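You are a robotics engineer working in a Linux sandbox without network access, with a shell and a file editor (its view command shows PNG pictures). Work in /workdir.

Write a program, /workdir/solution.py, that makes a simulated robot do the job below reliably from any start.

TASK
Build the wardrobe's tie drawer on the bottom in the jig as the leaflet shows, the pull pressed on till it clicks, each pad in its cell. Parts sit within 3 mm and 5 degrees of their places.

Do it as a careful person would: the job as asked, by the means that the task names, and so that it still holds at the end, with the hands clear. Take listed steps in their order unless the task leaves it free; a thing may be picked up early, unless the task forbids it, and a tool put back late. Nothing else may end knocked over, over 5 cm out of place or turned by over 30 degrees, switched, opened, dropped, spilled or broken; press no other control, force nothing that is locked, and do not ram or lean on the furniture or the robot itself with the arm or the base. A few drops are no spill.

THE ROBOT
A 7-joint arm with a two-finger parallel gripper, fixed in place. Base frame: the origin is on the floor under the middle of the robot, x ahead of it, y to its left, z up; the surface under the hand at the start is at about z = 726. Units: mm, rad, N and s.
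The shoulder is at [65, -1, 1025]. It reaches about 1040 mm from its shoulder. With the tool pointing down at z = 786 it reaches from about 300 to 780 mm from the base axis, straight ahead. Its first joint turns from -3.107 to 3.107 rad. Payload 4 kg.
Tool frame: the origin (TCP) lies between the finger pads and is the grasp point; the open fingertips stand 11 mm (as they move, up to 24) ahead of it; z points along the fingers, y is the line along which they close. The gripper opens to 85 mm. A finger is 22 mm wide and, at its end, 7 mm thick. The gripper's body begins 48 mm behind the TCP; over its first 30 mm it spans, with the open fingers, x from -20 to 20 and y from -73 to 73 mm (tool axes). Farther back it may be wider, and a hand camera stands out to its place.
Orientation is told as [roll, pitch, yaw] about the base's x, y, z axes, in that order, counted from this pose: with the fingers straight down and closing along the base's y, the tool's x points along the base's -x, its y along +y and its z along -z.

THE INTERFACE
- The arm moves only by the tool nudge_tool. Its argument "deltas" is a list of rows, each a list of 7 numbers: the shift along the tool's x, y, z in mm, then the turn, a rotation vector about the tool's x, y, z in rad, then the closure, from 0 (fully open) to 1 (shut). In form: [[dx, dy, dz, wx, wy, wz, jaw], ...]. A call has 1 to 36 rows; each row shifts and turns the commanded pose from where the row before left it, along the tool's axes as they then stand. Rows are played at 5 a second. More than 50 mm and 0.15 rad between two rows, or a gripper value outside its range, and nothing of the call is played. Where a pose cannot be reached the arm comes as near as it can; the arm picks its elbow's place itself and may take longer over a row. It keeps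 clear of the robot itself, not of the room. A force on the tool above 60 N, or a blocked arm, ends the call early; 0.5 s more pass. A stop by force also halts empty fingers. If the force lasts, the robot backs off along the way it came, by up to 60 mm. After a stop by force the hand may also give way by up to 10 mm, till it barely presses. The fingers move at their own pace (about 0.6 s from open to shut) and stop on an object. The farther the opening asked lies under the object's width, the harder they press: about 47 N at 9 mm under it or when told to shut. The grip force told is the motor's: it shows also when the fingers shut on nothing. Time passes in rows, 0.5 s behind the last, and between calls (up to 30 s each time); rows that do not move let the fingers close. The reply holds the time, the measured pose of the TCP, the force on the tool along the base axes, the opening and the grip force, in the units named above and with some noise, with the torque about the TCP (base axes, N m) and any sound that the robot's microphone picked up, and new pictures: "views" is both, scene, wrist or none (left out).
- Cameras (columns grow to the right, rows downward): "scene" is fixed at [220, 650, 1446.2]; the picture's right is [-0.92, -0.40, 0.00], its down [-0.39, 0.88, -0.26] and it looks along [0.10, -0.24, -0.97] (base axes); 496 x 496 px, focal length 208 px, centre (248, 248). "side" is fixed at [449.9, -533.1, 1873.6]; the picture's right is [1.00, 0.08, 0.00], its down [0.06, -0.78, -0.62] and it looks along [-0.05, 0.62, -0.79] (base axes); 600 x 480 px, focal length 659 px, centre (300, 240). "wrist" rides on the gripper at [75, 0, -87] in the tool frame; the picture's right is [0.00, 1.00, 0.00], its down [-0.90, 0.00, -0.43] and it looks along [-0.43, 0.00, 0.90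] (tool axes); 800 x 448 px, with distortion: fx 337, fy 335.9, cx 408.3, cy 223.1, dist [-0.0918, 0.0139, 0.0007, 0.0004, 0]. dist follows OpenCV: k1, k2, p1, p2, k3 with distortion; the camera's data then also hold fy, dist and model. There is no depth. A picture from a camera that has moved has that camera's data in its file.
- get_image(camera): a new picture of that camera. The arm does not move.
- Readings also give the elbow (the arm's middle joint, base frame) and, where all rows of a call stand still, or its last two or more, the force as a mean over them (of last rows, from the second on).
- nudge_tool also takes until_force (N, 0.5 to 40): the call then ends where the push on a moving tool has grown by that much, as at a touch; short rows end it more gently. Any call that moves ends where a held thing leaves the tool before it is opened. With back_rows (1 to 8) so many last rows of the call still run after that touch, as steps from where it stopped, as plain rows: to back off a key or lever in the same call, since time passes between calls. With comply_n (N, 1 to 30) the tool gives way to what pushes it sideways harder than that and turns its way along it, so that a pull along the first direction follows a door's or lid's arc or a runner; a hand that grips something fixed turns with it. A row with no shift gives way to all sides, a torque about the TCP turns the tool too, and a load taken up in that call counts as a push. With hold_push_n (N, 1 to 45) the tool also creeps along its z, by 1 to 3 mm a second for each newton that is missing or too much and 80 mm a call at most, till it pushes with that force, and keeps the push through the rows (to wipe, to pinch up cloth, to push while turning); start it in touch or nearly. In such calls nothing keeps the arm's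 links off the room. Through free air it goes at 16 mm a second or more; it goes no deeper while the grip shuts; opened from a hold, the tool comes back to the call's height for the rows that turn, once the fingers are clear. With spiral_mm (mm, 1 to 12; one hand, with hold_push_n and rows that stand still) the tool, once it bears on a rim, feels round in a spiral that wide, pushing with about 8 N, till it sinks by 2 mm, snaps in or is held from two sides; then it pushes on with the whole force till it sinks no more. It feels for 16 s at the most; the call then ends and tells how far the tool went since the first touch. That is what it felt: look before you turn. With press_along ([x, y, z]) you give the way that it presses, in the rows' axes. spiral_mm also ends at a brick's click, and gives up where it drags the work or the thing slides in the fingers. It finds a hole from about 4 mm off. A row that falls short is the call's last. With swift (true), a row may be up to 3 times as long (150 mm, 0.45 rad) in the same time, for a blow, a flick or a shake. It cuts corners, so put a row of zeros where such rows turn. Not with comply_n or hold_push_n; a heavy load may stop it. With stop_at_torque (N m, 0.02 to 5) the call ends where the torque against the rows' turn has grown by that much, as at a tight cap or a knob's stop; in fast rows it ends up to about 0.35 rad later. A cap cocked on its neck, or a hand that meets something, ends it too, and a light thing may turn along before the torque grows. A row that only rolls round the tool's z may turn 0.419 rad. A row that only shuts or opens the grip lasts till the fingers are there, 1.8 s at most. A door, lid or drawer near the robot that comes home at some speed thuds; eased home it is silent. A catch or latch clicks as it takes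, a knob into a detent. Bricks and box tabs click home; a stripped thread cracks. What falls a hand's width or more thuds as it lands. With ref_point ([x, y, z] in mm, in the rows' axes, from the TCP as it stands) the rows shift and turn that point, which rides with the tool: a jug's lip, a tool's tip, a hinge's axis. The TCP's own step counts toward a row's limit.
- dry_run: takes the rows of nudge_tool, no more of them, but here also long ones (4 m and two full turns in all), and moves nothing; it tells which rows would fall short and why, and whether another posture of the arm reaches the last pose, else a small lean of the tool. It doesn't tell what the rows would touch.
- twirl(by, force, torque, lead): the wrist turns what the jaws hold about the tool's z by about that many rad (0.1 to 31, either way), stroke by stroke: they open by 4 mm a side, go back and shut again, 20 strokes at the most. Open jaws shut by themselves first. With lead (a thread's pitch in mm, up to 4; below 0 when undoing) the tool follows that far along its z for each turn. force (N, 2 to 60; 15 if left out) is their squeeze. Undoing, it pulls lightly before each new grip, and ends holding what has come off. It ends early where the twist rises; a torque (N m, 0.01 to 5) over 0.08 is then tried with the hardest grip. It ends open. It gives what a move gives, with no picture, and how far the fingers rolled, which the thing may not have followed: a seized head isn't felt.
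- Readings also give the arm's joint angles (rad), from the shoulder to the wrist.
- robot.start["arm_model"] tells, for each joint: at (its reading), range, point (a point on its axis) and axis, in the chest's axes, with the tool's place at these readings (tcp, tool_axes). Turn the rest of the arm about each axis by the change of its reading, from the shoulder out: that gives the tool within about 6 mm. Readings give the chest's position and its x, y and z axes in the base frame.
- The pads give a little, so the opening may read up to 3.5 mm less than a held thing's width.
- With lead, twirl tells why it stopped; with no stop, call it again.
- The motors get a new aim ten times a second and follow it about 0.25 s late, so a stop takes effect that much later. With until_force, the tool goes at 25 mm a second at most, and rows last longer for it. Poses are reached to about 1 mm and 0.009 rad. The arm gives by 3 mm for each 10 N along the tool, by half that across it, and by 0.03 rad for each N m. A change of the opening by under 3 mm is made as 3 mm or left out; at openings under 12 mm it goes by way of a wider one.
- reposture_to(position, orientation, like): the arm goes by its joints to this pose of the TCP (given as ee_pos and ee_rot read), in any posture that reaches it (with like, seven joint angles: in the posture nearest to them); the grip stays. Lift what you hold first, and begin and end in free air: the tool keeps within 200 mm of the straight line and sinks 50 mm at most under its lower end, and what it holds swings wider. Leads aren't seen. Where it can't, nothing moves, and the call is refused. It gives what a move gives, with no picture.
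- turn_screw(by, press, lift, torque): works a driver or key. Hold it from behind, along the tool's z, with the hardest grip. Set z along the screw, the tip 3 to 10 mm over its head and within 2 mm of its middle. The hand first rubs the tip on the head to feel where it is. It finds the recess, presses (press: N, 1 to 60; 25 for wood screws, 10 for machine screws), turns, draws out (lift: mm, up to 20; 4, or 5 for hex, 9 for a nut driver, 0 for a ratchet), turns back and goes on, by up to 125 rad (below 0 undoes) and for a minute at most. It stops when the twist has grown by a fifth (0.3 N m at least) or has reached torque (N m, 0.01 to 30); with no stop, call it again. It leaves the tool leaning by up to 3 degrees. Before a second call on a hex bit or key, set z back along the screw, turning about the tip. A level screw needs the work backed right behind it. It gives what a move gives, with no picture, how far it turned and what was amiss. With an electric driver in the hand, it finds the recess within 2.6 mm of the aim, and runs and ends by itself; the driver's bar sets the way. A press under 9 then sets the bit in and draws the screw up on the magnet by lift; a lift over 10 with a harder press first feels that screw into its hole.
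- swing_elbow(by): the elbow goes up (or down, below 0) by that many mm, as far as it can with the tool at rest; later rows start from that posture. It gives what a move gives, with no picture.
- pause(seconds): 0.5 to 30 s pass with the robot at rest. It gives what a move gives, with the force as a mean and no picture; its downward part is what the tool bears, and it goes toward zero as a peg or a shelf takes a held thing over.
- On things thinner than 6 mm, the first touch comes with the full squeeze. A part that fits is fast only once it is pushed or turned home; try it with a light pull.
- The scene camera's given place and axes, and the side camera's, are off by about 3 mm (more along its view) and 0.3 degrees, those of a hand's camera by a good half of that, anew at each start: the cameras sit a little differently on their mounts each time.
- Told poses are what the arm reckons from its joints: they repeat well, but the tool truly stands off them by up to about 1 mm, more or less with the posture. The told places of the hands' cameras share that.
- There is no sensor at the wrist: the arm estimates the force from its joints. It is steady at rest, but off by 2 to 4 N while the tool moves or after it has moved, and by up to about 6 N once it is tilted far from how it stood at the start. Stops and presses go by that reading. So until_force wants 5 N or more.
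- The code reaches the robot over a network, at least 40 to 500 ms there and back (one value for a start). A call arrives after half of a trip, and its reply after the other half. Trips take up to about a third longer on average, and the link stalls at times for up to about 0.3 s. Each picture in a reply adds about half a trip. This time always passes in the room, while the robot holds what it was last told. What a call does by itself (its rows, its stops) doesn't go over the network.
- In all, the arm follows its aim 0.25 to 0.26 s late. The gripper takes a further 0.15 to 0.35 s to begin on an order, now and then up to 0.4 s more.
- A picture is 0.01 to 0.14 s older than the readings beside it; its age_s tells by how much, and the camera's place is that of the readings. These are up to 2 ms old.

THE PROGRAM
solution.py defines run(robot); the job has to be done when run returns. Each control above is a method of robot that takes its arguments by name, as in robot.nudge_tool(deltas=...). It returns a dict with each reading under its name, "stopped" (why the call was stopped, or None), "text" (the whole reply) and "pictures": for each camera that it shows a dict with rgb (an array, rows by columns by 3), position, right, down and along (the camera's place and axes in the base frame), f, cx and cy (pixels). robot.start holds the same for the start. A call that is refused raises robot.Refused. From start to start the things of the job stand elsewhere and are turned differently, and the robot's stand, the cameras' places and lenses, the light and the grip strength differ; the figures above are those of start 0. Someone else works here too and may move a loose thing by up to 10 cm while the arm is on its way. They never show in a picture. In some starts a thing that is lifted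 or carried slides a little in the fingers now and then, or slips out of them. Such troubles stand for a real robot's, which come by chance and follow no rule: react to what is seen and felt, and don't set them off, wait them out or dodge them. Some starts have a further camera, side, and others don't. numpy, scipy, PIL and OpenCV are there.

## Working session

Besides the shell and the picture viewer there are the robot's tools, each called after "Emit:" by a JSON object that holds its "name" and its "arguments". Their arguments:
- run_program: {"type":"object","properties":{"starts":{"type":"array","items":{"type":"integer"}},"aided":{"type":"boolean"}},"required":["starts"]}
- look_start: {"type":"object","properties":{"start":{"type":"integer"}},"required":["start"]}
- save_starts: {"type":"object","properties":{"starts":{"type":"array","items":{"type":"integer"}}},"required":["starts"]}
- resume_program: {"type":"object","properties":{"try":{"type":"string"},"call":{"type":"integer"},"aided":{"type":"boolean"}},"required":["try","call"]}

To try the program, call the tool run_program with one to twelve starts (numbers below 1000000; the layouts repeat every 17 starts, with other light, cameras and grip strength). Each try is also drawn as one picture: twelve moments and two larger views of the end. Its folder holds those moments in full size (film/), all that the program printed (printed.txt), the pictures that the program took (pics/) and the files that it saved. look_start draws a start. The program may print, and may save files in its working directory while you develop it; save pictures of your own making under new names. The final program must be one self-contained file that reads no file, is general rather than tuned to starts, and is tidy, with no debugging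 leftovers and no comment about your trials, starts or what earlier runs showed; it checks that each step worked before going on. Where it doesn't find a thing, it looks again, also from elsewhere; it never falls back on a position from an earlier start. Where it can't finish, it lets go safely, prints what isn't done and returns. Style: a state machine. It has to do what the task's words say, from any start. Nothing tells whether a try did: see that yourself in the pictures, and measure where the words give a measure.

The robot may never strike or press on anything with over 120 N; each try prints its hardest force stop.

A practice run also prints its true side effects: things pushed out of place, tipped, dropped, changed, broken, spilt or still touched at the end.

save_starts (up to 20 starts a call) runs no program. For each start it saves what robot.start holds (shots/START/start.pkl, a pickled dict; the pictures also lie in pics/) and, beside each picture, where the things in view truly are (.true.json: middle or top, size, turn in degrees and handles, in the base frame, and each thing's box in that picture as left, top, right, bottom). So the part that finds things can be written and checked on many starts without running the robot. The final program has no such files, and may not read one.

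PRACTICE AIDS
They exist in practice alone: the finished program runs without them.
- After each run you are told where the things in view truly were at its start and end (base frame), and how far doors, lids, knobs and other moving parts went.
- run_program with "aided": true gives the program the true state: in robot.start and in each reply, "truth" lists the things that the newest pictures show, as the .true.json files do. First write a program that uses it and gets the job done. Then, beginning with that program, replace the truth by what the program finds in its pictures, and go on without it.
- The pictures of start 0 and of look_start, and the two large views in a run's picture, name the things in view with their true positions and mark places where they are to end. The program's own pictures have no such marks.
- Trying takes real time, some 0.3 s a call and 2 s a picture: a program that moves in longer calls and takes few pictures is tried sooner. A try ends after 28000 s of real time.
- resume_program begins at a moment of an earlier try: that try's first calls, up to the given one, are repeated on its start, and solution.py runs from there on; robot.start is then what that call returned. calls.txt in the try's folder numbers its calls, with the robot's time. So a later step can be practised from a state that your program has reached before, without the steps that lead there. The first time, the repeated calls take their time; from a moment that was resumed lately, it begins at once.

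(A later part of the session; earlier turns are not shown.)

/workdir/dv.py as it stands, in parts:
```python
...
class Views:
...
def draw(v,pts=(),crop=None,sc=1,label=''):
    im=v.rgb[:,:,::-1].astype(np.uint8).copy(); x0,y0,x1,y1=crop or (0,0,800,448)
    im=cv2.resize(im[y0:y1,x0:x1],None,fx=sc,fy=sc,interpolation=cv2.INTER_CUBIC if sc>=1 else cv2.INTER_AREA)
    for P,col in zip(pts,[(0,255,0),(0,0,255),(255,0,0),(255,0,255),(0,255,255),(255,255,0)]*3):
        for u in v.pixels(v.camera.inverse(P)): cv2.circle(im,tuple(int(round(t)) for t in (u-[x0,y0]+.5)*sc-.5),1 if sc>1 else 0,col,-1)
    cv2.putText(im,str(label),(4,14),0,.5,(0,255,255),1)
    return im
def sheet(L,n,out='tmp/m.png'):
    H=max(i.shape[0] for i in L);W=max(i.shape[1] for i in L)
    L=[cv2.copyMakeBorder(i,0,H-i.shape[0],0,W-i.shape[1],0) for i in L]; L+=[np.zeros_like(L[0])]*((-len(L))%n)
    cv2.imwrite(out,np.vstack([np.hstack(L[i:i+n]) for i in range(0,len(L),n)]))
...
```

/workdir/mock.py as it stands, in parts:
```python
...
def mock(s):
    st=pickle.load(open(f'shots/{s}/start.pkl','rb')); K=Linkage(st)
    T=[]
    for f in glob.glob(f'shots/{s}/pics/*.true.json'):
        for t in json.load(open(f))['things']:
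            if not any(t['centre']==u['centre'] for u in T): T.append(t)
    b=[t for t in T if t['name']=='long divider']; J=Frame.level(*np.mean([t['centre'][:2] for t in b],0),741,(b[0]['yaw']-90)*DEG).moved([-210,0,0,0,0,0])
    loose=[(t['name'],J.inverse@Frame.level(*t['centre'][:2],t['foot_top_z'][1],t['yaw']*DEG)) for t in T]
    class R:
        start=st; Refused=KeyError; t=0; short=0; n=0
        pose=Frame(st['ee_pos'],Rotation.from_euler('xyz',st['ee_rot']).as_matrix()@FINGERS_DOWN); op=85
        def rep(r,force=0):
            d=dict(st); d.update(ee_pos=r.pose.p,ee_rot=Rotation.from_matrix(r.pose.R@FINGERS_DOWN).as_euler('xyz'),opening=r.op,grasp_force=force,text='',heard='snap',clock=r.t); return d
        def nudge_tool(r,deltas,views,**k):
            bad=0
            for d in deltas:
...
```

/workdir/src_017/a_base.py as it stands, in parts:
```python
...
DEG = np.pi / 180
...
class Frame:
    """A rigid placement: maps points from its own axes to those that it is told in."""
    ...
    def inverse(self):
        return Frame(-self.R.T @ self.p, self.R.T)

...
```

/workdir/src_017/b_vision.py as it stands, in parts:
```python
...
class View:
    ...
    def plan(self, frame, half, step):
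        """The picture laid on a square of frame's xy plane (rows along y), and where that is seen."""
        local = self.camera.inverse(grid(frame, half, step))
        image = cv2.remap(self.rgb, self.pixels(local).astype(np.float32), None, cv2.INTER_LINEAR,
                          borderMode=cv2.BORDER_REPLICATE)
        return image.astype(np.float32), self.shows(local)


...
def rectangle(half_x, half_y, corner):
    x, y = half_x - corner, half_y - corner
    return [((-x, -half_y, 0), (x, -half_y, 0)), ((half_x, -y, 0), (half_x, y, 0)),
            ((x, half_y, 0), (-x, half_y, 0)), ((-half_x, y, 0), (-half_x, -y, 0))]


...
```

Emit:
{"name": "run_program", "arguments": {"starts": [56,57,58,59,60,61,62,63,64,65,66,67], "aided": true}}

```text
start 56: the program ran to its end; ended at 377 s after 259 calls; force stops 0; side effects: none; picture: runs/020_start56/film.png
truly, at the start (base frame, mm): drawer side middle [465.0, 260.0, 755.0], turned -90.0 degrees; drawer side middle [465.0, 310.0, 755.0], turned 90.0 degrees; beech drawer back middle [462.0, 360.0, 759.0], turned -180.0 degrees; walnut drawer front middle [465.0, 410.0, 765.0], turned -180.0 degrees; long divider middle [465.0, -140.0, 753.0], turned 0.0 degrees; long divider middle [465.0, -170.0, 753.0], turned 0.0 degrees; short divider middle [465.0, -200.0, 753.0], turned 0.0 degrees; short divider middle [465.0, -230.0, 753.0], turned 0.0 degrees; short divider middle [465.0, -260.0, 753.0], turned 0.0 degrees; watch cushion middle [521.0, -380.0, 737.0], turned 104.0 degrees; watch cushion middle [659.0, -288.0, 737.0], turned 112.0 degrees; watch cushion middle [298.0, -141.0, 737.0], turned 160.0 degrees; ring pad middle [388.0, -349.0, 735.0], turned 5.0 degrees; ring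 pad middle [656.0, -31.0, 735.0], turned 71.0 degrees; edge pull middle [639.0, 128.0, 725.0], turned -160.0 degrees; shelf pin pack middle [365.0, -515.0, 733.0], turned -4.0 degrees
truly, at the end (base frame, mm): drawer side middle [465.0, 176.0, 761.0], turned -90.0 degrees; drawer side middle [465.0, -64.0, 761.0], turned 90.0 degrees; beech drawer back middle [561.0, 56.0, 765.0], turned 90.0 degrees; walnut drawer front middle [368.0, 56.0, 771.0], turned -90.0 degrees; long divider middle [434.0, 56.0, 759.0], turned 90.0 degrees; long divider middle [496.0, 56.0, 759.0], turned 90.0 degrees; short divider middle [465.0, 114.0, 759.0], turned 0.0 degrees; short divider middle [465.0, 56.0, 759.0], turned 0.0 degrees; short divider middle [457.0, -196.0, 746.0], turned 11.0 degrees; watch cushion middle [521.0, -380.0, 737.0], turned 104.0 degrees; watch cushion middle [659.0, -288.0, 737.0], turned 112.0 degrees; watch cushion middle [298.0, -141.0, 737.0], turned 160.0 degrees; ring pad middle [388.0, -349.0, 735.0], turned 5.0 degrees; ring pad middle [656.0, -31.0, 735.0], turned 71.0 degrees; edge pull middle [639.0, 128.0, 725.0], turned -160.0 degrees; drawer bottom middle [465.0, 56.0, 736.0], turned -90.0 degrees
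right short divider: the hand was stopped on its way (forced: the held thing left the tool)
stop fallen

start 57: the program ran to its end; ended at 256 s after 160 calls; force stops 0; side effects: none; picture: runs/020_start57/film.png
truly, at the start (base frame, mm): drawer side middle [251.0, 477.0, 755.0], turned -45.0 degrees; drawer side middle [216.0, 513.0, 755.0], turned 135.0 degrees; beech drawer back middle [180.0, 548.0, 759.0], turned -135.0 degrees; walnut drawer front middle [145.0, 583.0, 765.0], turned -135.0 degrees; long divider middle [534.0, 194.0, 753.0], turned 45.0 degrees; long divider middle [555.0, 173.0, 753.0], turned 45.0 degrees; short divider middle [576.0, 152.0, 753.0], turned 45.0 degrees; short divider middle [598.0, 131.0, 753.0], turned 45.0 degrees; short divider middle [619.0, 110.0, 753.0], turned 45.0 degrees; watch cushion middle [630.0, -3.0, 737.0], turned 13.0 degrees; watch cushion middle [691.0, -73.0, 737.0], turned -144.0 degrees; watch cushion middle [505.0, 8.0, 737.0], turned 114.0 degrees; ring pad middle [738.0, 11.0, 735.0], turned -175.0 degrees; ring pad middle [790.0, 94.0, 735.0], turned -124.0 degrees; edge pull middle [686.0, 311.0, 725.0], turned -75.0 degrees; drawer bottom middle [396.0, 332.0, 736.0], turned -45.0 degrees
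truly, at the end (base frame, mm): drawer side middle [311.0, 417.0, 761.0], turned -45.0 degrees; drawer side middle [481.0, 247.0, 761.0], turned 135.0 degrees; beech drawer back middle [464.0, 401.0, 765.0], turned 135.0 degrees; walnut drawer front middle [327.0, 264.0, 771.0], turned -45.0 degrees; long divider middle [373.0, 311.0, 759.0], turned -45.0 degrees; long divider middle [422.0, 338.0, 784.0], turned -34.0 degrees; short divider middle [576.0, 152.0, 753.0], turned 45.0 degrees; short divider middle [598.0, 131.0, 753.0], turned 45.0 degrees; short divider middle [619.0, 110.0, 753.0], turned 45.0 degrees; watch cushion middle [630.0, -3.0, 737.0], turned 13.0 degrees; watch cushion middle [691.0, -73.0, 737.0], turned -144.0 degrees; watch cushion middle [505.0, 8.0, 737.0], turned 114.0 degrees; ring pad middle [738.0, 11.0, 735.0], turned -175.0 degrees; ring pad middle [790.0, 94.0, 735.0], turned -124.0 degrees; edge pull middle [686.0, 311.0, 725.0], turned -75.0 degrees; drawer bottom middle [396.0, 332.0, 736.0], turned -45.0 degrees
far long divider: the hand was stopped on its way (forced: the held thing left the tool)
stop fallen

start 58: the program ran to its end; ended at 227 s after 124 calls; force stops 0; side effects: none; picture: runs/020_start58/film.png
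truly, at the start (base frame, mm): drawer side middle [251.0, 548.0, 755.0], turned -45.0 degrees; drawer side middle [216.0, 583.0, 755.0], turned 135.0 degrees; beech drawer back middle [180.0, 619.0, 759.0], turned -135.0 degrees; walnut drawer front middle [145.0, 654.0, 765.0], turned -135.0 degrees; long divider middle [534.0, 265.0, 753.0], turned 45.0 degrees; long divider middle [555.0, 244.0, 753.0], turned 45.0 degrees; short divider middle [576.0, 223.0, 753.0], turned 45.0 degrees; short divider middle [598.0, 202.0, 753.0], turned 45.0 degrees; short divider middle [619.0, 180.0, 753.0], turned 45.0 degrees; watch cushion middle [659.0, 115.0, 737.0], turned 135.0 degrees; watch cushion middle [569.0, 43.0, 737.0], turned 174.0 degrees; watch cushion middle [673.0, 377.0, 737.0], turned -24.0 degrees; ring pad middle [773.0, 193.0, 735.0], turned 44.0 degrees; ring pad middle [796.0, 388.0, 735.0], turned 13.0 degrees; edge pull middle [446.0, 594.0, 725.0], turned 7.0 degrees; drawer bottom middle [396.0, 403.0, 736.0], turned -45.0 degrees
truly, at the end (base frame, mm): drawer side middle [312.0, 488.0, 761.0], turned -45.0 degrees; drawer side middle [481.0, 318.0, 761.0], turned 135.0 degrees; beech drawer back middle [252.0, 581.0, 767.0], turned -159.0 degrees; walnut drawer front middle [328.0, 335.0, 771.0], turned -45.0 degrees; long divider middle [534.0, 265.0, 753.0], turned 45.0 degrees; long divider middle [555.0, 244.0, 753.0], turned 45.0 degrees; short divider middle [576.0, 223.0, 753.0], turned 45.0 degrees; short divider middle [598.0, 202.0, 753.0], turned 45.0 degrees; short divider middle [619.0, 180.0, 753.0], turned 45.0 degrees; watch cushion middle [659.0, 115.0, 737.0], turned 135.0 degrees; watch cushion middle [569.0, 43.0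, 737.0], turned 174.0 degrees; watch cushion middle [673.0, 377.0, 737.0], turned -24.0 degrees; ring pad middle [773.0, 193.0, 735.0], turned 44.0 degrees; ring pad middle [796.0, 388.0, 735.0], turned 13.0 degrees; edge pull middle [446.0, 594.0, 725.0], turned 7.0 degrees; drawer bottom middle [396.0, 403.0, 736.0], turned -45.0 degrees
back: the hand was stopped on its way (forced: the held thing left the tool)
stop fallen

start 59: the program ran to its end; ended at 125 s after 77 calls; force stops 0; side effects: none; picture: runs/020_start59/film.png
truly, at the start (base frame, mm): drawer side middle [415.0, 210.0, 755.0], turned -90.0 degrees; drawer side middle [415.0, 260.0, 755.0], turned 90.0 degrees; beech drawer back middle [415.0, 310.0, 759.0], turned -180.0 degrees; walnut drawer front middle [415.0, 360.0, 765.0], turned -180.0 degrees; long divider middle [415.0, -190.0, 753.0], turned 0.0 degrees; long divider middle [415.0, -220.0, 753.0], turned 0.0 degrees; short divider middle [415.0, -250.0, 753.0], turned 0.0 degrees; short divider middle [415.0, -280.0, 753.0], turned 0.0 degrees; short divider middle [415.0, -310.0, 753.0], turned 0.0 degrees; watch cushion middle [300.0, -417.0, 737.0], turned 37.0 degrees; watch cushion middle [253.0, -122.0, 737.0], turned -40.0 degrees; watch cushion middle [408.0, -428.0, 737.0], turned 81.0 degrees; ring pad middle [579.0, -431.0, 735.0], turned 154.0 degrees; ring pad middle [593.0, 72.0, 735.0], turned 74.0 degrees; edge pull middle [572.0, -294.0, 725.0], turned 46.0 degrees; drawer bottom middle [415.0, 5.0, 736.0], turned -90.0 degrees
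truly, at the end (base frame, mm): drawer side middle [415.0, 126.0, 761.0], turned -90.0 degrees; drawer side middle [415.0, -114.0, 761.0], turned 90.0 degrees; beech drawer back middle [415.0, 310.0, 759.0], turned -180.0 degrees; walnut drawer front middle [414.0, 360.0, 765.0], turned 180.0 degrees; long divider middle [415.0, -190.0, 753.0], turned 0.0 degrees; long divider middle [415.0, -220.0, 753.0], turned 0.0 degrees; short divider middle [415.0, -250.0, 753.0], turned 0.0 degrees; short divider middle [415.0, -280.0, 753.0], turned 0.0 degrees; short divider middle [415.0, -310.0, 753.0], turned 0.0 degrees; watch cushion middle [300.0, -417.0, 737.0], turned 37.0 degrees; watch cushion middle [253.0, -122.0, 737.0], turned -40.0 degrees; watch cushion middle [408.0, -428.0, 737.0], turned 81.0 degrees; ring pad middle [579.0, -431.0, 735.0], turned 154.0 degrees; ring pad middle [593.0, 72.0, 735.0], turned 74.0 degrees; edge pull middle [572.0, -294.0, 725.0], turned 46.0 degrees; white plug middle [466.0, 518.0, 726.0], turned -90.0 degrees
front: the hand was stopped on its way (stopped in row 3: the held thing left the tool; the commanded pose is now the measured one)
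stop fallen

start 60: the program ran to its end; ended at 312 s after 207 calls; force stops 0; side effects: none; picture: runs/020_start60/film.png
truly, at the start (base frame, mm): drawer side middle [465.0, 310.0, 755.0], turned -90.0 degrees; drawer side middle [465.0, 360.0, 755.0], turned 90.0 degrees; beech drawer back middle [518.0, 275.0, 744.0], turned -2.0 degrees; walnut drawer front middle [465.0, 460.0, 765.0], turned -180.0 degrees; long divider middle [465.0, -90.0, 753.0], turned 0.0 degrees; long divider middle [465.0, -120.0, 753.0], turned 0.0 degrees; short divider middle [465.0, -150.0, 753.0], turned 0.0 degrees; short divider middle [465.0, -180.0, 753.0], turned 0.0 degrees; short divider middle [465.0, -210.0, 753.0], turned 0.0 degrees; watch cushion middle [357.0, -315.0, 737.0], turned -82.0 degrees; watch cushion middle [473.0, -333.0, 737.0], turned -176.0 degrees; watch cushion middle [625.0, -178.0, 737.0], turned -170.0 degrees; ring pad middle [611.0, -355.0, 735.0], turned 154.0 degrees; ring pad middle [643.0, 27.0, 735.0], turned 63.0 degrees; edge pull middle [635.0, 183.0, 725.0], turned 75.0 degrees; drawer bottom middle [465.0, 105.0, 736.0], turned -90.0 degrees
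truly, at the end (base frame, mm): drawer side middle [465.0, 225.0, 761.0], turned -90.0 degrees; drawer side middle [465.0, -15.0, 761.0], turned 90.0 degrees; beech drawer back middle [561.0, 105.0, 765.0], turned 90.0 degrees; walnut drawer front middle [369.0, 105.0, 771.0], turned -90.0 degrees; long divider middle [434.0, 105.0, 759.0], turned 90.0 degrees; long divider middle [496.0, 105.0, 759.0], turned 90.0 degrees; short divider middle [445.0, 161.0, 790.0], turned 1.0 degrees; short divider middle [465.0, -180.0, 753.0], turned 0.0 degrees; short divider middle [465.0, -210.0, 753.0], turned 0.0 degrees; watch cushion middle [357.0, -315.0, 737.0], turned -82.0 degrees; watch cushion middle [473.0, -333.0, 737.0], turned -176.0 degrees; watch cushion middle [625.0, -178.0, 737.0], turned -170.0 degrees; ring pad middle [611.0, -355.0, 735.0], turned 154.0 degrees; ring pad middle [643.0, 27.0, 735.0], turned 63.0 degrees; edge pull middle [635.0, 183.0, 725.0], turned 75.0 degrees; drawer bottom middle [465.0, 105.0, 736.0], turned -90.0 degrees
left short divider: the hand was stopped on its way (forced: the held thing left the tool)
stop fallen

start 61: the program ran to its end; ended at 162 s after 106 calls; force stops 0; side effects: none; picture: runs/020_start61/film.png
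truly, at the start (base frame, mm): drawer side middle [415.0, 260.0, 755.0], turned -90.0 degrees; drawer side middle [415.0, 310.0, 755.0], turned 90.0 degrees; beech drawer back middle [415.0, 360.0, 759.0], turned -180.0 degrees; walnut drawer front middle [415.0, 410.0, 765.0], turned -180.0 degrees; long divider middle [415.0, -140.0, 753.0], turned 0.0 degrees; long divider middle [415.0, -170.0, 753.0], turned 0.0 degrees; short divider middle [415.0, -200.0, 753.0], turned 0.0 degrees; short divider middle [415.0, -230.0, 753.0], turned 0.0 degrees; short divider middle [415.0, -260.0, 753.0], turned 0.0 degrees; watch cushion middle [392.0, -405.0, 737.0], turned -85.0 degrees; watch cushion middle [291.0, -326.0, 737.0], turned -122.0 degrees; watch cushion middle [693.0, -178.0, 737.0], turned -15.0 degrees; ring pad middle [507.0, -340.0, 735.0], turned -138.0 degrees; ring pad middle [590.0, -147.0, 735.0], turned -51.0 degrees; edge pull middle [583.0, 278.0, 725.0], turned -140.0 degrees; drawer bottom middle [415.0, 55.0, 736.0], turned -90.0 degrees
truly, at the end (base frame, mm): drawer side middle [415.0, 176.0, 761.0], turned -90.0 degrees; drawer side middle [415.0, -64.0, 761.0], turned 90.0 degrees; beech drawer back middle [414.0, 420.0, 749.0], turned 177.0 degrees; walnut drawer front middle [318.0, 56.0, 771.0], turned -90.0 degrees; long divider middle [415.0, -140.0, 753.0], turned 0.0 degrees; long divider middle [415.0, -170.0, 753.0], turned 0.0 degrees; short divider middle [415.0, -200.0, 753.0], turned 0.0 degrees; short divider middle [415.0, -230.0, 753.0], turned 0.0 degrees; short divider middle [415.0, -260.0, 753.0], turned 0.0 degrees; watch cushion middle [392.0, -405.0, 737.0], turned -85.0 degrees; watch cushion middle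 [291.0, -326.0, 737.0], turned -122.0 degrees; watch cushion middle [693.0, -178.0, 737.0], turned -15.0 degrees; ring pad middle [507.0, -340.0, 735.0], turned -138.0 degrees; ring pad middle [590.0, -147.0, 735.0], turned -51.0 degrees; edge pull middle [583.0, 278.0, 725.0], turned -140.0 degrees; white plug middle [466.0, 568.0, 726.0], turned -90.0 degrees
back: the hand was stopped on its way (forced: the held thing left the tool)
stop fallen

start 62: the program ran to its end; ended at 237 s after 145 calls; force stops 0; side effects: none; picture: runs/020_start62/film.png
truly, at the start (base frame, mm): drawer side middle [145.0, 583.0, 755.0], turned -45.0 degrees; drawer side middle [110.0, 619.0, 755.0], turned 135.0 degrees; beech drawer back middle [74.0, 654.0, 759.0], turned -135.0 degrees; walnut drawer front middle [39.0, 689.0, 765.0], turned -135.0 degrees; long divider middle [428.0, 301.0, 753.0], turned 45.0 degrees; long divider middle [449.0, 279.0, 753.0], turned 45.0 degrees; short divider middle [470.0, 258.0, 753.0], turned 45.0 degrees; short divider middle [491.0, 237.0, 753.0], turned 45.0 degrees; short divider middle [513.0, 216.0, 753.0], turned 45.0 degrees; watch cushion middle [479.0, 65.0, 737.0], turned -141.0 degrees; watch cushion middle [553.0, 167.0, 737.0], turned 96.0 degrees; watch cushion middle [626.0, 355.0, 737.0], turned -42.0 degrees; ring pad middle [590.0, 33.0, 735.0], turned 140.0 degrees; ring pad middle [280.0, 675.0, 735.0], turned -127.0 degrees; edge pull middle [407.0, 565.0, 725.0], turned 81.0 degrees; drawer bottom middle [290.0, 438.0, 736.0], turned -45.0 degrees
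truly, at the end (base frame, mm): drawer side middle [205.0, 524.0, 761.0], turned -45.0 degrees; drawer side middle [374.0, 354.0, 761.0], turned 135.0 degrees; beech drawer back middle [357.0, 507.0, 765.0], turned 135.0 degrees; walnut drawer front middle [222.0, 371.0, 771.0], turned -45.0 degrees; long divider middle [418.0, 305.0, 746.0], turned 54.0 degrees; long divider middle [449.0, 279.0, 753.0], turned 45.0 degrees; short divider middle [470.0, 258.0, 753.0], turned 45.0 degrees; short divider middle [491.0, 237.0, 753.0], turned 45.0 degrees; short divider middle [513.0, 216.0, 753.0], turned 45.0 degrees; watch cushion middle [479.0, 65.0, 737.0], turned -141.0 degrees; watch cushion middle [553.0, 167.0, 737.0], turned 96.0 degrees; watch cushion middle [626.0, 355.0, 737.0], turned -42.0 degrees; ring pad middle [590.0, 33.0, 735.0], turned 140.0 degrees; ring pad middle [280.0, 675.0, 735.0], turned -127.0 degrees; edge pull middle [407.0, 565.0, 725.0], turned 81.0 degrees; drawer bottom middle [290.0, 439.0, 736.0], turned -45.0 degrees
near long divider: the hand was stopped on its way (forced: the held thing left the tool)
stop fallen

start 63: the program ran to its end; ended at 307 s after 184 calls; force stops 1, the hardest at 60 N; side effects: none; picture: runs/020_start63/film.png
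truly, at the start (base frame, mm): drawer side middle [415.0, 260.0, 755.0], turned -90.0 degrees; drawer side middle [415.0, 310.0, 755.0], turned 90.0 degrees; beech drawer back middle [510.0, 447.0, 744.0], turned 5.0 degrees; walnut drawer front middle [415.0, 410.0, 765.0], turned -180.0 degrees; long divider middle [415.0, -140.0, 753.0], turned 0.0 degrees; long divider middle [415.0, -170.0, 753.0], turned 0.0 degrees; short divider middle [415.0, -200.0, 753.0], turned 0.0 degrees; short divider middle [415.0, -230.0, 753.0], turned 0.0 degrees; short divider middle [415.0, -260.0, 753.0], turned 0.0 degrees; watch cushion middle [274.0, -235.0, 737.0], turned -100.0 degrees; watch cushion middle [405.0, -350.0, 737.0], turned -83.0 degrees; watch cushion middle [507.0, -383.0, 737.0], turned 11.0 degrees; ring pad middle [681.0, -219.0, 735.0], turned -110.0 degrees; ring pad middle [584.0, 71.0, 735.0], turned -31.0 degrees; edge pull middle [563.0, 266.0, 725.0], turned 126.0 degrees; drawer bottom middle [415.0, 55.0, 736.0], turned -90.0 degrees
truly, at the end (base frame, mm): drawer side middle [415.0, 175.0, 761.0], turned -90.0 degrees; drawer side middle [416.0, -65.0, 761.0], turned 90.0 degrees; beech drawer back middle [512.0, 55.0, 765.0], turned 90.0 degrees; walnut drawer front middle [319.0, 55.0, 771.0], turned -90.0 degrees; long divider middle [385.0, 55.0, 759.0], turned 90.0 degrees; long divider middle [448.0, -27.0, 782.0], turned 78.0 degrees; short divider middle [415.0, -200.0, 753.0], turned 0.0 degrees; short divider middle [415.0, -230.0, 753.0], turned 0.0 degrees; short divider middle [415.0, -260.0, 753.0], turned 0.0 degrees; watch cushion middle [274.0, -235.0, 737.0], turned -100.0 degrees; watch cushion middle [405.0, -350.0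, 737.0], turned -83.0 degrees; watch cushion middle [507.0, -383.0, 737.0], turned 11.0 degrees; ring pad middle [681.0, -219.0, 735.0], turned -110.0 degrees; ring pad middle [584.0, 71.0, 735.0], turned -31.0 degrees; edge pull middle [563.0, 266.0, 725.0], turned 126.0 degrees; drawer bottom middle [415.0, 55.0, 736.0], turned -90.0 degrees
far long divider: the hand was stopped on its way (forced: the held thing left the tool)
stop fallen

start 64: the program ran to its end; ended at 87 s after 50 calls; force stops 0; side effects: none; picture: runs/020_start64/film.png
truly, at the start (base frame, mm): drawer side middle [465.0, 210.0, 755.0], turned -90.0 degrees; drawer side middle [465.0, 260.0, 755.0], turned 90.0 degrees; beech drawer back middle [465.0, 310.0, 759.0], turned -180.0 degrees; walnut drawer front middle [465.0, 360.0, 765.0], turned -180.0 degrees; long divider middle [465.0, -190.0, 753.0], turned 0.0 degrees; long divider middle [465.0, -220.0, 753.0], turned 0.0 degrees; short divider middle [465.0, -250.0, 753.0], turned 0.0 degrees; short divider middle [465.0, -280.0, 753.0], turned 0.0 degrees; short divider middle [465.0, -310.0, 753.0], turned 0.0 degrees; watch cushion middle [518.0, -487.0, 737.0], turned -9.0 degrees; watch cushion middle [635.0, -293.0, 737.0], turned 91.0 degrees; watch cushion middle [355.0, -382.0, 737.0], turned -137.0 degrees; ring pad middle [754.0, -271.0, 735.0], turned 17.0 degrees; ring pad middle [655.0, -180.0, 735.0], turned -109.0 degrees; edge pull middle [645.0, 41.0, 725.0], turned -98.0 degrees; drawer bottom middle [465.0, 5.0, 736.0], turned -90.0 degrees
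truly, at the end (base frame, mm): drawer side middle [465.0, 126.0, 761.0], turned -90.0 degrees; drawer side middle [453.0, -8.0, 747.0], turned 104.0 degrees; beech drawer back middle [465.0, 310.0, 759.0], turned -180.0 degrees; walnut drawer front middle [465.0, 360.0, 765.0], turned -180.0 degrees; long divider middle [465.0, -190.0, 753.0], turned 0.0 degrees; long divider middle [465.0, -220.0, 753.0], turned 0.0 degrees; short divider middle [465.0, -250.0, 753.0], turned 0.0 degrees; short divider middle [465.0, -280.0, 753.0], turned 0.0 degrees; short divider middle [465.0, -310.0, 753.0], turned 0.0 degrees; watch cushion middle [518.0, -487.0, 737.0], turned -9.0 degrees; watch cushion middle [635.0, -293.0, 737.0], turned 91.0 degrees; watch cushion middle [355.0, -382.0, 737.0], turned -137.0 degrees; ring pad middle [754.0, -271.0, 735.0], turned 17.0 degrees; ring pad middle [655.0, -180.0, 735.0], turned -109.0 degrees; edge pull middle [645.0, 41.0, 725.0], turned -98.0 degrees; drawer bottom middle [465.0, 5.0, 736.0], turned -90.0 degrees
right side: the hand was stopped on its way (forced: the held thing left the tool)
stop fallen

start 65: the program ran to its end; ended at 51 s after 25 calls; force stops 0; side effects: none; picture: runs/020_start65/film.png
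truly, at the start (base frame, mm): drawer side middle [286.0, 513.0, 755.0], turned -45.0 degrees; drawer side middle [251.0, 548.0, 755.0], turned 135.0 degrees; beech drawer back middle [216.0, 583.0, 759.0], turned -135.0 degrees; walnut drawer front middle [180.0, 619.0, 765.0], turned -135.0 degrees; long divider middle [569.0, 230.0, 753.0], turned 45.0 degrees; long divider middle [590.0, 209.0, 753.0], turned 45.0 degrees; short divider middle [612.0, 187.0, 753.0], turned 45.0 degrees; short divider middle [633.0, 166.0, 753.0], turned 45.0 degrees; short divider middle [654.0, 145.0, 753.0], turned 45.0 degrees; watch cushion middle [761.0, 144.0, 737.0], turned 1.0 degrees; watch cushion middle [610.0, -5.0, 737.0], turned 84.0 degrees; watch cushion middle [821.0, 370.0, 737.0], turned 173.0 degrees; ring pad middle [779.0, 22.0, 735.0], turned -75.0 degrees; ring pad middle [596.0, 443.0, 735.0], turned 90.0 degrees; edge pull middle [372.0, 643.0, 725.0], turned -13.0 degrees; drawer bottom middle [431.0, 368.0, 736.0], turned -45.0 degrees
truly, at the end (base frame, mm): drawer side middle [272.0, 520.0, 749.0], turned 103.0 degrees; drawer side middle [251.0, 548.0, 755.0], turned 135.0 degrees; beech drawer back middle [216.0, 583.0, 759.0], turned -135.0 degrees; walnut drawer front middle [180.0, 619.0, 765.0], turned -135.0 degrees; long divider middle [569.0, 230.0, 753.0], turned 45.0 degrees; long divider middle [590.0, 209.0, 753.0], turned 45.0 degrees; short divider middle [612.0, 187.0, 753.0], turned 45.0 degrees; short divider middle [633.0, 166.0, 753.0], turned 45.0 degrees; short divider middle [654.0, 145.0, 753.0], turned 45.0 degrees; watch cushion middle [761.0, 144.0, 737.0], turned 1.0 degrees; watch cushion middle [610.0, -5.0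, 737.0], turned 84.0 degrees; watch cushion middle [821.0, 370.0, 737.0], turned 173.0 degrees; ring pad middle [779.0, 22.0, 735.0], turned -75.0 degrees; ring pad middle [596.0, 443.0, 735.0], turned 90.0 degrees; edge pull middle [372.0, 643.0, 725.0], turned -13.0 degrees; drawer bottom middle [431.0, 368.0, 736.0], turned -45.0 degrees
left side: the hand was stopped on its way (forced: the held thing left the tool)
stop fallen

start 66: the program ran to its end; ended at 339 s after 170 calls; force stops 0; side effects: none; picture: runs/020_start66/film.png
truly, at the start (base frame, mm): drawer side middle [180.0, 619.0, 755.0], turned -45.0 degrees; drawer side middle [145.0, 654.0, 755.0], turned 135.0 degrees; beech drawer back middle [110.0, 689.0, 759.0], turned -135.0 degrees; walnut drawer front middle [74.0, 725.0, 765.0], turned -135.0 degrees; long divider middle [463.0, 336.0, 753.0], turned 45.0 degrees; long divider middle [484.0, 315.0, 753.0], turned 45.0 degrees; short divider middle [506.0, 293.0, 753.0], turned 45.0 degrees; short divider middle [527.0, 272.0, 753.0], turned 45.0 degrees; short divider middle [548.0, 251.0, 753.0], turned 45.0 degrees; watch cushion middle [423.0, 170.0, 737.0], turned -9.0 degrees; watch cushion middle [680.0, 314.0, 737.0], turned -154.0 degrees; watch cushion middle [735.0, 507.0, 737.0], turned 43.0 degrees; ring pad middle [672.0, 205.0, 735.0], turned -78.0 degrees; ring pad middle [565.0, 477.0, 735.0], turned -67.0 degrees; edge pull middle [374.0, 677.0, 725.0], turned -47.0 degrees; drawer bottom middle [325.0, 474.0, 736.0], turned -45.0 degrees
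truly, at the end (base frame, mm): drawer side middle [240.0, 559.0, 761.0], turned -45.0 degrees; drawer side middle [410.0, 389.0, 761.0], turned 135.0 degrees; beech drawer back middle [393.0, 542.0, 765.0], turned 135.0 degrees; walnut drawer front middle [257.0, 407.0, 771.0], turned -45.0 degrees; long divider middle [333.0, 418.0, 776.0], turned 111.0 degrees; long divider middle [484.0, 315.0, 753.0], turned 45.0 degrees; short divider middle [506.0, 293.0, 753.0], turned 45.0 degrees; short divider middle [527.0, 272.0, 753.0], turned 45.0 degrees; short divider middle [548.0, 251.0, 753.0], turned 45.0 degrees; watch cushion middle [423.0, 170.0, 737.0], turned -9.0 degrees; watch cushion middle [680.0, 314.0, 737.0], turned -154.0 degrees; watch cushion middle [735.0, 507.0, 737.0], turned 43.0 degrees; ring pad middle [672.0, 205.0, 735.0], turned -78.0 degrees; ring pad middle [565.0, 477.0, 735.0], turned -67.0 degrees; edge pull middle [374.0, 677.0, 725.0], turned -47.0 degrees; drawer bottom middle [325.0, 474.0, 736.0], turned -45.0 degrees
right side: it has slid too far in the fingers
near long divider: the hand was stopped on its way (forced: the held thing left the tool)
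stop fallen

start 67: the program ran to its end; ended at 325 s after 207 calls; force stops 0; side effects: none; picture: runs/020_start67/film.png
truly, at the start (base frame, mm): drawer side middle [180.0, 619.0, 755.0], turned -45.0 degrees; drawer side middle [145.0, 654.0, 755.0], turned 135.0 degrees; beech drawer back middle [5.0, 786.0, 744.0], turned 72.0 degrees; walnut drawer front middle [74.0, 725.0, 765.0], turned -135.0 degrees; long divider middle [463.0, 336.0, 753.0], turned 45.0 degrees; long divider middle [484.0, 315.0, 753.0], turned 45.0 degrees; short divider middle [506.0, 293.0, 753.0], turned 45.0 degrees; short divider middle [527.0, 272.0, 753.0], turned 45.0 degrees; short divider middle [548.0, 251.0, 753.0], turned 45.0 degrees; watch cushion middle [685.0, 308.0, 737.0], turned -60.0 degrees; watch cushion middle [643.0, 221.0, 737.0], turned 124.0 degrees; watch cushion middle [643.0, 420.0, 737.0], turned -136.0 degrees; ring pad middle [576.0, 160.0, 735.0], turned -138.0 degrees; ring pad middle [313.0, 248.0, 735.0], turned 155.0 degrees; edge pull middle [393.0, 675.0, 725.0], turned -21.0 degrees; drawer bottom middle [325.0, 474.0, 736.0], turned -45.0 degrees
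truly, at the end (base frame, mm): drawer side middle [240.0, 559.0, 761.0], turned -45.0 degrees; drawer side middle [410.0, 389.0, 761.0], turned 135.0 degrees; beech drawer back middle [393.0, 543.0, 765.0], turned 135.0 degrees; walnut drawer front middle [258.0, 406.0, 771.0], turned -45.0 degrees; long divider middle [303.0, 453.0, 759.0], turned 135.0 degrees; long divider middle [347.0, 497.0, 759.0], turned 135.0 degrees; short divider middle [428.0, 345.0, 733.0], turned 45.0 degrees; short divider middle [527.0, 272.0, 753.0], turned 45.0 degrees; short divider middle [548.0, 251.0, 753.0], turned 45.0 degrees; watch cushion middle [685.0, 308.0, 737.0], turned -60.0 degrees; watch cushion middle [643.0, 221.0, 737.0], turned 124.0 degrees; watch cushion middle [643.0, 420.0, 737.0], turned -136.0 degrees; ring pad middle [576.0, 160.0, 735.0], turned -138.0 degrees; ring pad middle [313.0, 248.0, 735.0], turned 155.0 degrees; edge pull middle [393.0, 675.0, 725.0], turned -21.0 degrees; drawer bottom middle [325.0, 474.0, 736.0], turned -45.0 degrees
left short divider: the hand was stopped on its way (forced: the held thing left the tool)
stop fallen
```

```bash
cd /workdir; python an.py 020 | cut -c1-260; cat > tmp/f1.py <<'E'
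exec(open('dv.py').read().split("if __name__")[0])
L=[]
for d in sorted(glob.glob(f'runs/{sys.argv[1]}_*')):
    V=Views(d[5:]); n=len(V); L.append(draw(V[n-4],crop=(100,20,700,400),sc=.66,label=d[-2:]))
sheet(L,4)
E
python tmp/f1.py 020
```

```text
== 56   | lsi: | rsi: | fr: | ba: c42:0.3/-0.5 | nldi: | fldi: c46:1.4/-0.6 | lsdi: | msdi: | rsdi: !left@(200,-11,121)
== 57   | lsi: | rsi: c3:2.1/0.0 c2:-0.4/-0.3 | fr: c46:0.1/-0.4 | ba: c42:2.1/0.0 | nldi: | fldi: !left@(-23,22,120)
== 58   | lsi: | rsi: | fr: c44:3.1/0.1 c44:3.0/0.1 c44:2.9/0.1 c44:2.9/0.1 P[-0.1 0.2 -0.36] c46:0.9/-0.3 c43:0.9/-0.3 | ba: !left@(-190,30,133)
== 59   | lsi: | rsi: | fr: !left@(-355,0,78)
== 60   | lsi: | rsi: | fr: c42:0.6/0.4 | ba: | nldi: | fldi: | lsdi: !left@(-45,-26,122)
== 61   | lsi: | rsi: | fr: | ba: !left@(-282,5,133)
== 62   | lsi: | rsi: | fr: c46:0.6/-0.3 c45:-0.1/0.3 c44:-0.3/0.3 c42:-0.1/0.3 P[0.1 0.2 -0.38] c46:0.0/-0.3 | ba: c44:1.6/0.3 c41:2.0/0.4 | nldi: !left@(138,-7,121)
== 63   | lsi: | rsi: | fr: | ba: | nldi: | fldi: !left@(59,20,120)
== 64   | lsi: | rsi: !left@(47,-22,140)
== 65   | lsi: !left@(-205,1,141)
== 66   | lsi: | rsi: S(0.6,-14.3,-1.2) !fingers c5:1.9/0.0 c4:3.0/-0.4 c4:3.2/-0.2 c4:3.1/-0.2 S(0.3,-7.0,-0.3) P[0.2 0.2 -0.64] | fr: c46:0.7/-0.3 | ba: S(0.0,-4.3,0.0) | nldi: !left@(39,-21,121)
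== 67   | lsi: =1.8 | rsi: | fr: | ba: S(0.2,1.1,1.9)[0.2 -0.2 0.22] | nldi: | fldi: | lsdi: !left@(126,-9,121)
```

View /workdir/tmp/m.png

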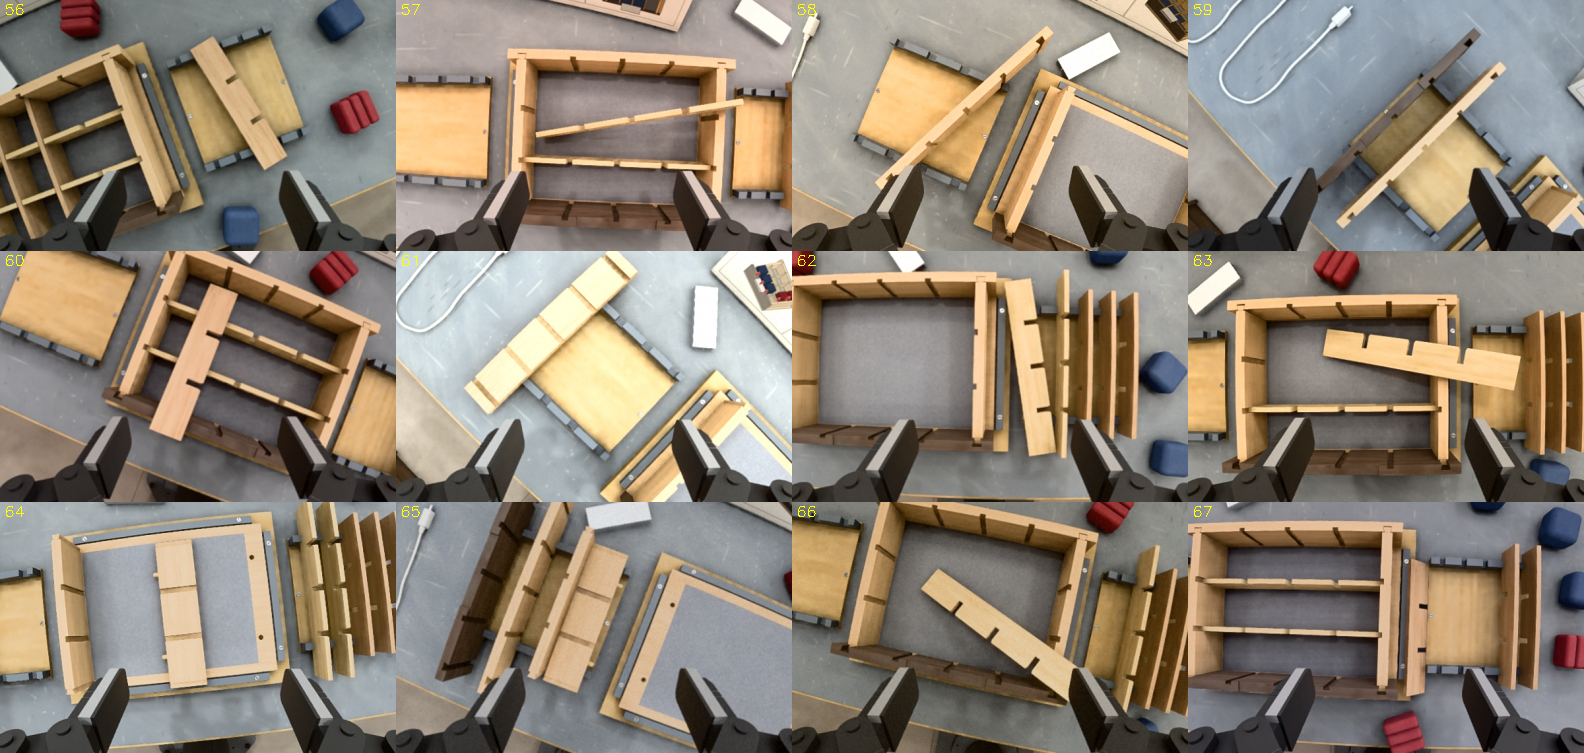

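```bash
cd /workdir && tail -22 runs/020_start59/notes.txt | cut -c1-200; grep -h -B1 -A9 "c44:3\|CAUGHT 44" runs/020_start58/notes.txt | cut -c1-150 | head -20; grep -A22 "## check_grip front" runs/020_start58/notes.txt | grep -v "  t=" | cut -c1-150
```

```text
gripped (0.20 0.42 -0.26 | 0.00 0.00 -0.12) [0.8  0.67]
follow (0.18 -0.01 -0.37 | 0.00 -0.10 -0.00) 1.55
held (-0.08 0.42 -1.35 | -0.00 -0.00 -0.12)
  t=113.9 [-355.2    0.1   81.6] yaw -89.9 [ 0.  -0.1] off [-0.9 -0.2  1. ] F [-1.  1.  0.] M [-0.09 -0.01  0.04] op 0.0 39.3  stopped in row 3: the held thing left the tool; the commande stopped in r
TROUBLE the hand was stopped on its way (stopped in row 3: the held thing left the tool; the commanded pose is now the measured one)
## recover front
  t=114.5 [-355.1    0.1   81.4] yaw -89.9 [ 0.  -0.1] off [ 0.1  0.  -0.2] F [-1.  1.  0.] M [-0.1  -0.02  0.04] op 0.0 39.3  stopped in row 1: the held thing left the tool; the commande stopped in r
DROP (-354.67 0.20 77.52 | 0.09 -0.09 -89.97)
  t=115.8 [-355.1    0.1   81.5] yaw -89.9 [ 0.  -0.1] off [0.  0.  0.1] F [-1.  1.  0.] M [-0.1  -0.01  0.04] op 6.1 0.0  
  t=116.8 [-354.7    0.1  111.4] yaw -89.7 [ 0.  -0.1] off [0.5 0.  0. ] F [ 0.  1. -0.] M [ 0.09  0.19 -0.18] op 6.1 0.2  
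## find_fallen front
  t=119.5 [-317.7  -35.9  189.7] yaw -44.5 [17.3 17.8] off [ 0.5 -0.2  0.2] F [-0. -0. -1.] M [0.16 0.09 0.01] op 85.3 0.1  
  view 18
  t=121.1 [-348.7 -145.5  189.7] yaw -44.5 [17.3 17.8] off [0.5 0.1 0.2] F [ 1. -1.  0.] M [ 0.33  0.22 -0.03] op 85.3 0.0  
  view 19
  t=123.4 [-208.9   -2.6  189.6] yaw -44.6 [17.3 17.8] off [-0.1  0.5  0.1] F [-1. -2. -0.] M [ 0.28 -0.24 -0.17] op 85.3 0.1  
  view 20
  t=125.2 [-368.4   13.2  189.1] yaw -44.5 [17.4 17.9] off [-0.4 -0.2 -0.4] F [ 1. -1.  1.] M [0.13 0.15 0.16] op 85.3 0.1  
  view 21
FALLEN [-355.    0.    0.]
measure [('(1.75 0.47 -0.13 | -0.00 -0.00 -0.04)', array([0.4 , 0.83])), ('(2.57 0.48 -0.37 | -0.00 -0.00 179.96)', array([0.35, 0.78]))]
STOP fallen
GIVE [3.1  0.11]
CAUGHT 44.0 [3.1  0.11]
  t=151.9 [ -0.2 -95.7 110.7] yaw 0.1 [-0.1  0.1] off [-1.2  0.2  3.6] F [-0. -2.  8.] M [-0.06 -0.04 -0.02] op 11.9 37.8  
GIVE [3.   0.11]
CAUGHT 44.0 [3.   0.11]
  t=155.1 [  0.  -95.5 110.6] yaw 0.1 [0.1 0.1] off [-0.9  0.5  3.5] F [-1. -0.  6.] M [ 0.11 -0.1   0.03] op 11.9 37.6  
GIVE [2.9  0.11]
CAUGHT 44.0 [2.9  0.11]
  t=158.3 [  0.3 -95.4 110.6] yaw 0.1 [0.1 0.1] off [-0.7  0.5  3.5] F [-0.  0.  6.] M [ 0.01 -0.15 -0.05] op 11.9 38.1  
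GIVE [2.9  0.11]
CAUGHT 44.0 [2.9  0.11]
  t=160.5 [ -0.  -96.1 148. ] yaw 0.1 [-0.1  0.2] off [-1.  -0.2  0.9] F [-1. -0. -3.] M [ 0.08 -0.1  -0.05] op 11.9 38.0  
## check_grip front
mates [[0.0, 0.0, 0.0], [0.0, 0.0, 0.0]]
  t=161.8 [ 23.8 -72.2 147.5] yaw 0.1 [-0.1  0.2] off [-1.2 -0.2  0.4] F [ 0. -1. -1.] M [0.13 0.02 0.01] op 11.9 37.6  
  view 19
follow (-0.48 0.12 1.00 | 0.00 0.48 -0.01) 1.61
checked (0.09 0.05 0.00 | 0.00 -0.00 0.01) [0.95 0.76] (-0.09 -0.22 -0.55 | -0.00 -0.00 -0.04)
  t=163.2 [ -0.6 -96.7 147.8] yaw 0.1 [-0.   0.2] off [-0.6 -0.3  0.7] F [-0.  0. -2.] M [-0.04  0.04 -0.04] op 11.9 37.9  
## enter front
## check_grip front
mates [[0.0, 0.0, 0.0], [0.0, 0.0, 0.0]]
  view 18
follow (-0.50 0.08 1.01 | 0.00 0.65 -0.00) 1.63
checked (0.02 0.06 0.00 | 0.00 -0.00 0.02) [0.82 0.8 ] (-0.11 -0.28 -0.55 | -0.00 -0.00 -0.07)
## enter front
PECK 0 [0. 0. 0.]
lined (0.13 -0.25 -5.36 | -0.11 0.23 0.09)
GIVE [-0.5  0. ]
GIVE [0.2 0. ]
GIVE [-0.1  0. ]
GIVE [1.   0.11]
--
## check_grip front
mates [[0.0, 0.0, 0.0], [0.0, 0.0, 0.0]]
  view 19
follow (-0.48 0.12 1.00 | 0.00 0.48 -0.01) 1.61
checked (0.09 0.05 0.00 | 0.00 -0.00 0.01) [0.95 0.76] (-0.09 -0.22 -0.55 | -0.00 -0.00 -0.04)
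## enter front
PECK 1 [ 0.   0.8 -0.8]
lined (-0.08 0.23 -5.97 | -0.11 0.11 -0.36)
GIVE [-0.2  0. ]
GIVE [0.3 0. ]
GIVE [-0.1  0. ]
GIVE [ 0.9  -0.29]
CAUGHT 46.0 [ 0.9  -0.29]
```

```bash
cd /workdir && python - <<'E'
exec(open('dv.py').read().split("if __name__")[0])
print(cv2.__version__, hasattr(cv2,'createLineSegmentDetector'))
V=Views('020_start56'); n=len(V); L=[]
v=V[n-4]
for (x,y,z) in ((255,0,-6),(255,0,6)):
    im=v.plan(Frame((x,y,z)),130,.4)[0][::-1,:,::-1].astype(np.uint8).copy()
    for k in range(-120,121,20):
        cv2.line(im,(325+int(k/.4),0),(325+int(k/.4),8),(0,0,255)); cv2.line(im,(0,325+int(k/.4)),(8,325+int(k/.4)),(0,0,255))
    cv2.rectangle(im,(325-200,325-195),(325+200,325+195),(0,255,0)); L.append(im)
V=Views('020_start61'); v=V[len(V)-4]
for (x,y,z) in ((-278,0,6),):
    im=v.plan(Frame((x,y,z)),130,.4)[0][::-1,:,::-1].astype(np.uint8).copy()
    cv2.rectangle(im,(325-255,325-195),(325+255,325+195),(0,255,0)); L.append(im)
sheet(L,3)
for d in sorted(glob.glob('runs/020*')):
    V=Views(d[5:]); v=V[len(V)-4]
    for t in v.truth:
        if t['tilt']>1: print(d[-2:],t['name'],v.work.inverse(t['centre']).round(),round(t['yaw']-v.work.yaw/DEG),t['tilt'],np.subtract(t['foot_top_z'],741))
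E
```

```text
4.12.0 True
56 short divider [251.  -8.   5.] 101 90 [2. 8.]
57 long divider [14. 23. 43.] 11 13 [ 0. 87.]
59 white plug [-513.   51.  -16.] 0 90 [-21.  -9.]
60 short divider [-56. -20.  49.] 91 90 [29. 70.]
61 beech drawer back [-364.   -1.    8.] 267 90 [ 2. 14.]
62 long divider [185.  -4.   5.] 99 90 [2. 8.]
63 long divider [82. 32. 40.] 168 86 [ 0. 81.]
64 drawer side [ 14. -12.   6.] 194 90 [ 0. 12.]
65 drawer side [-220.   -4.    7.] 148 90 [ 2. 14.]
66 long divider [ 45. -35.  34.] 156 84 [ 0. 70.]
67 short divider [163. -19.  -8.] 90 50 [-22.   6.]
```

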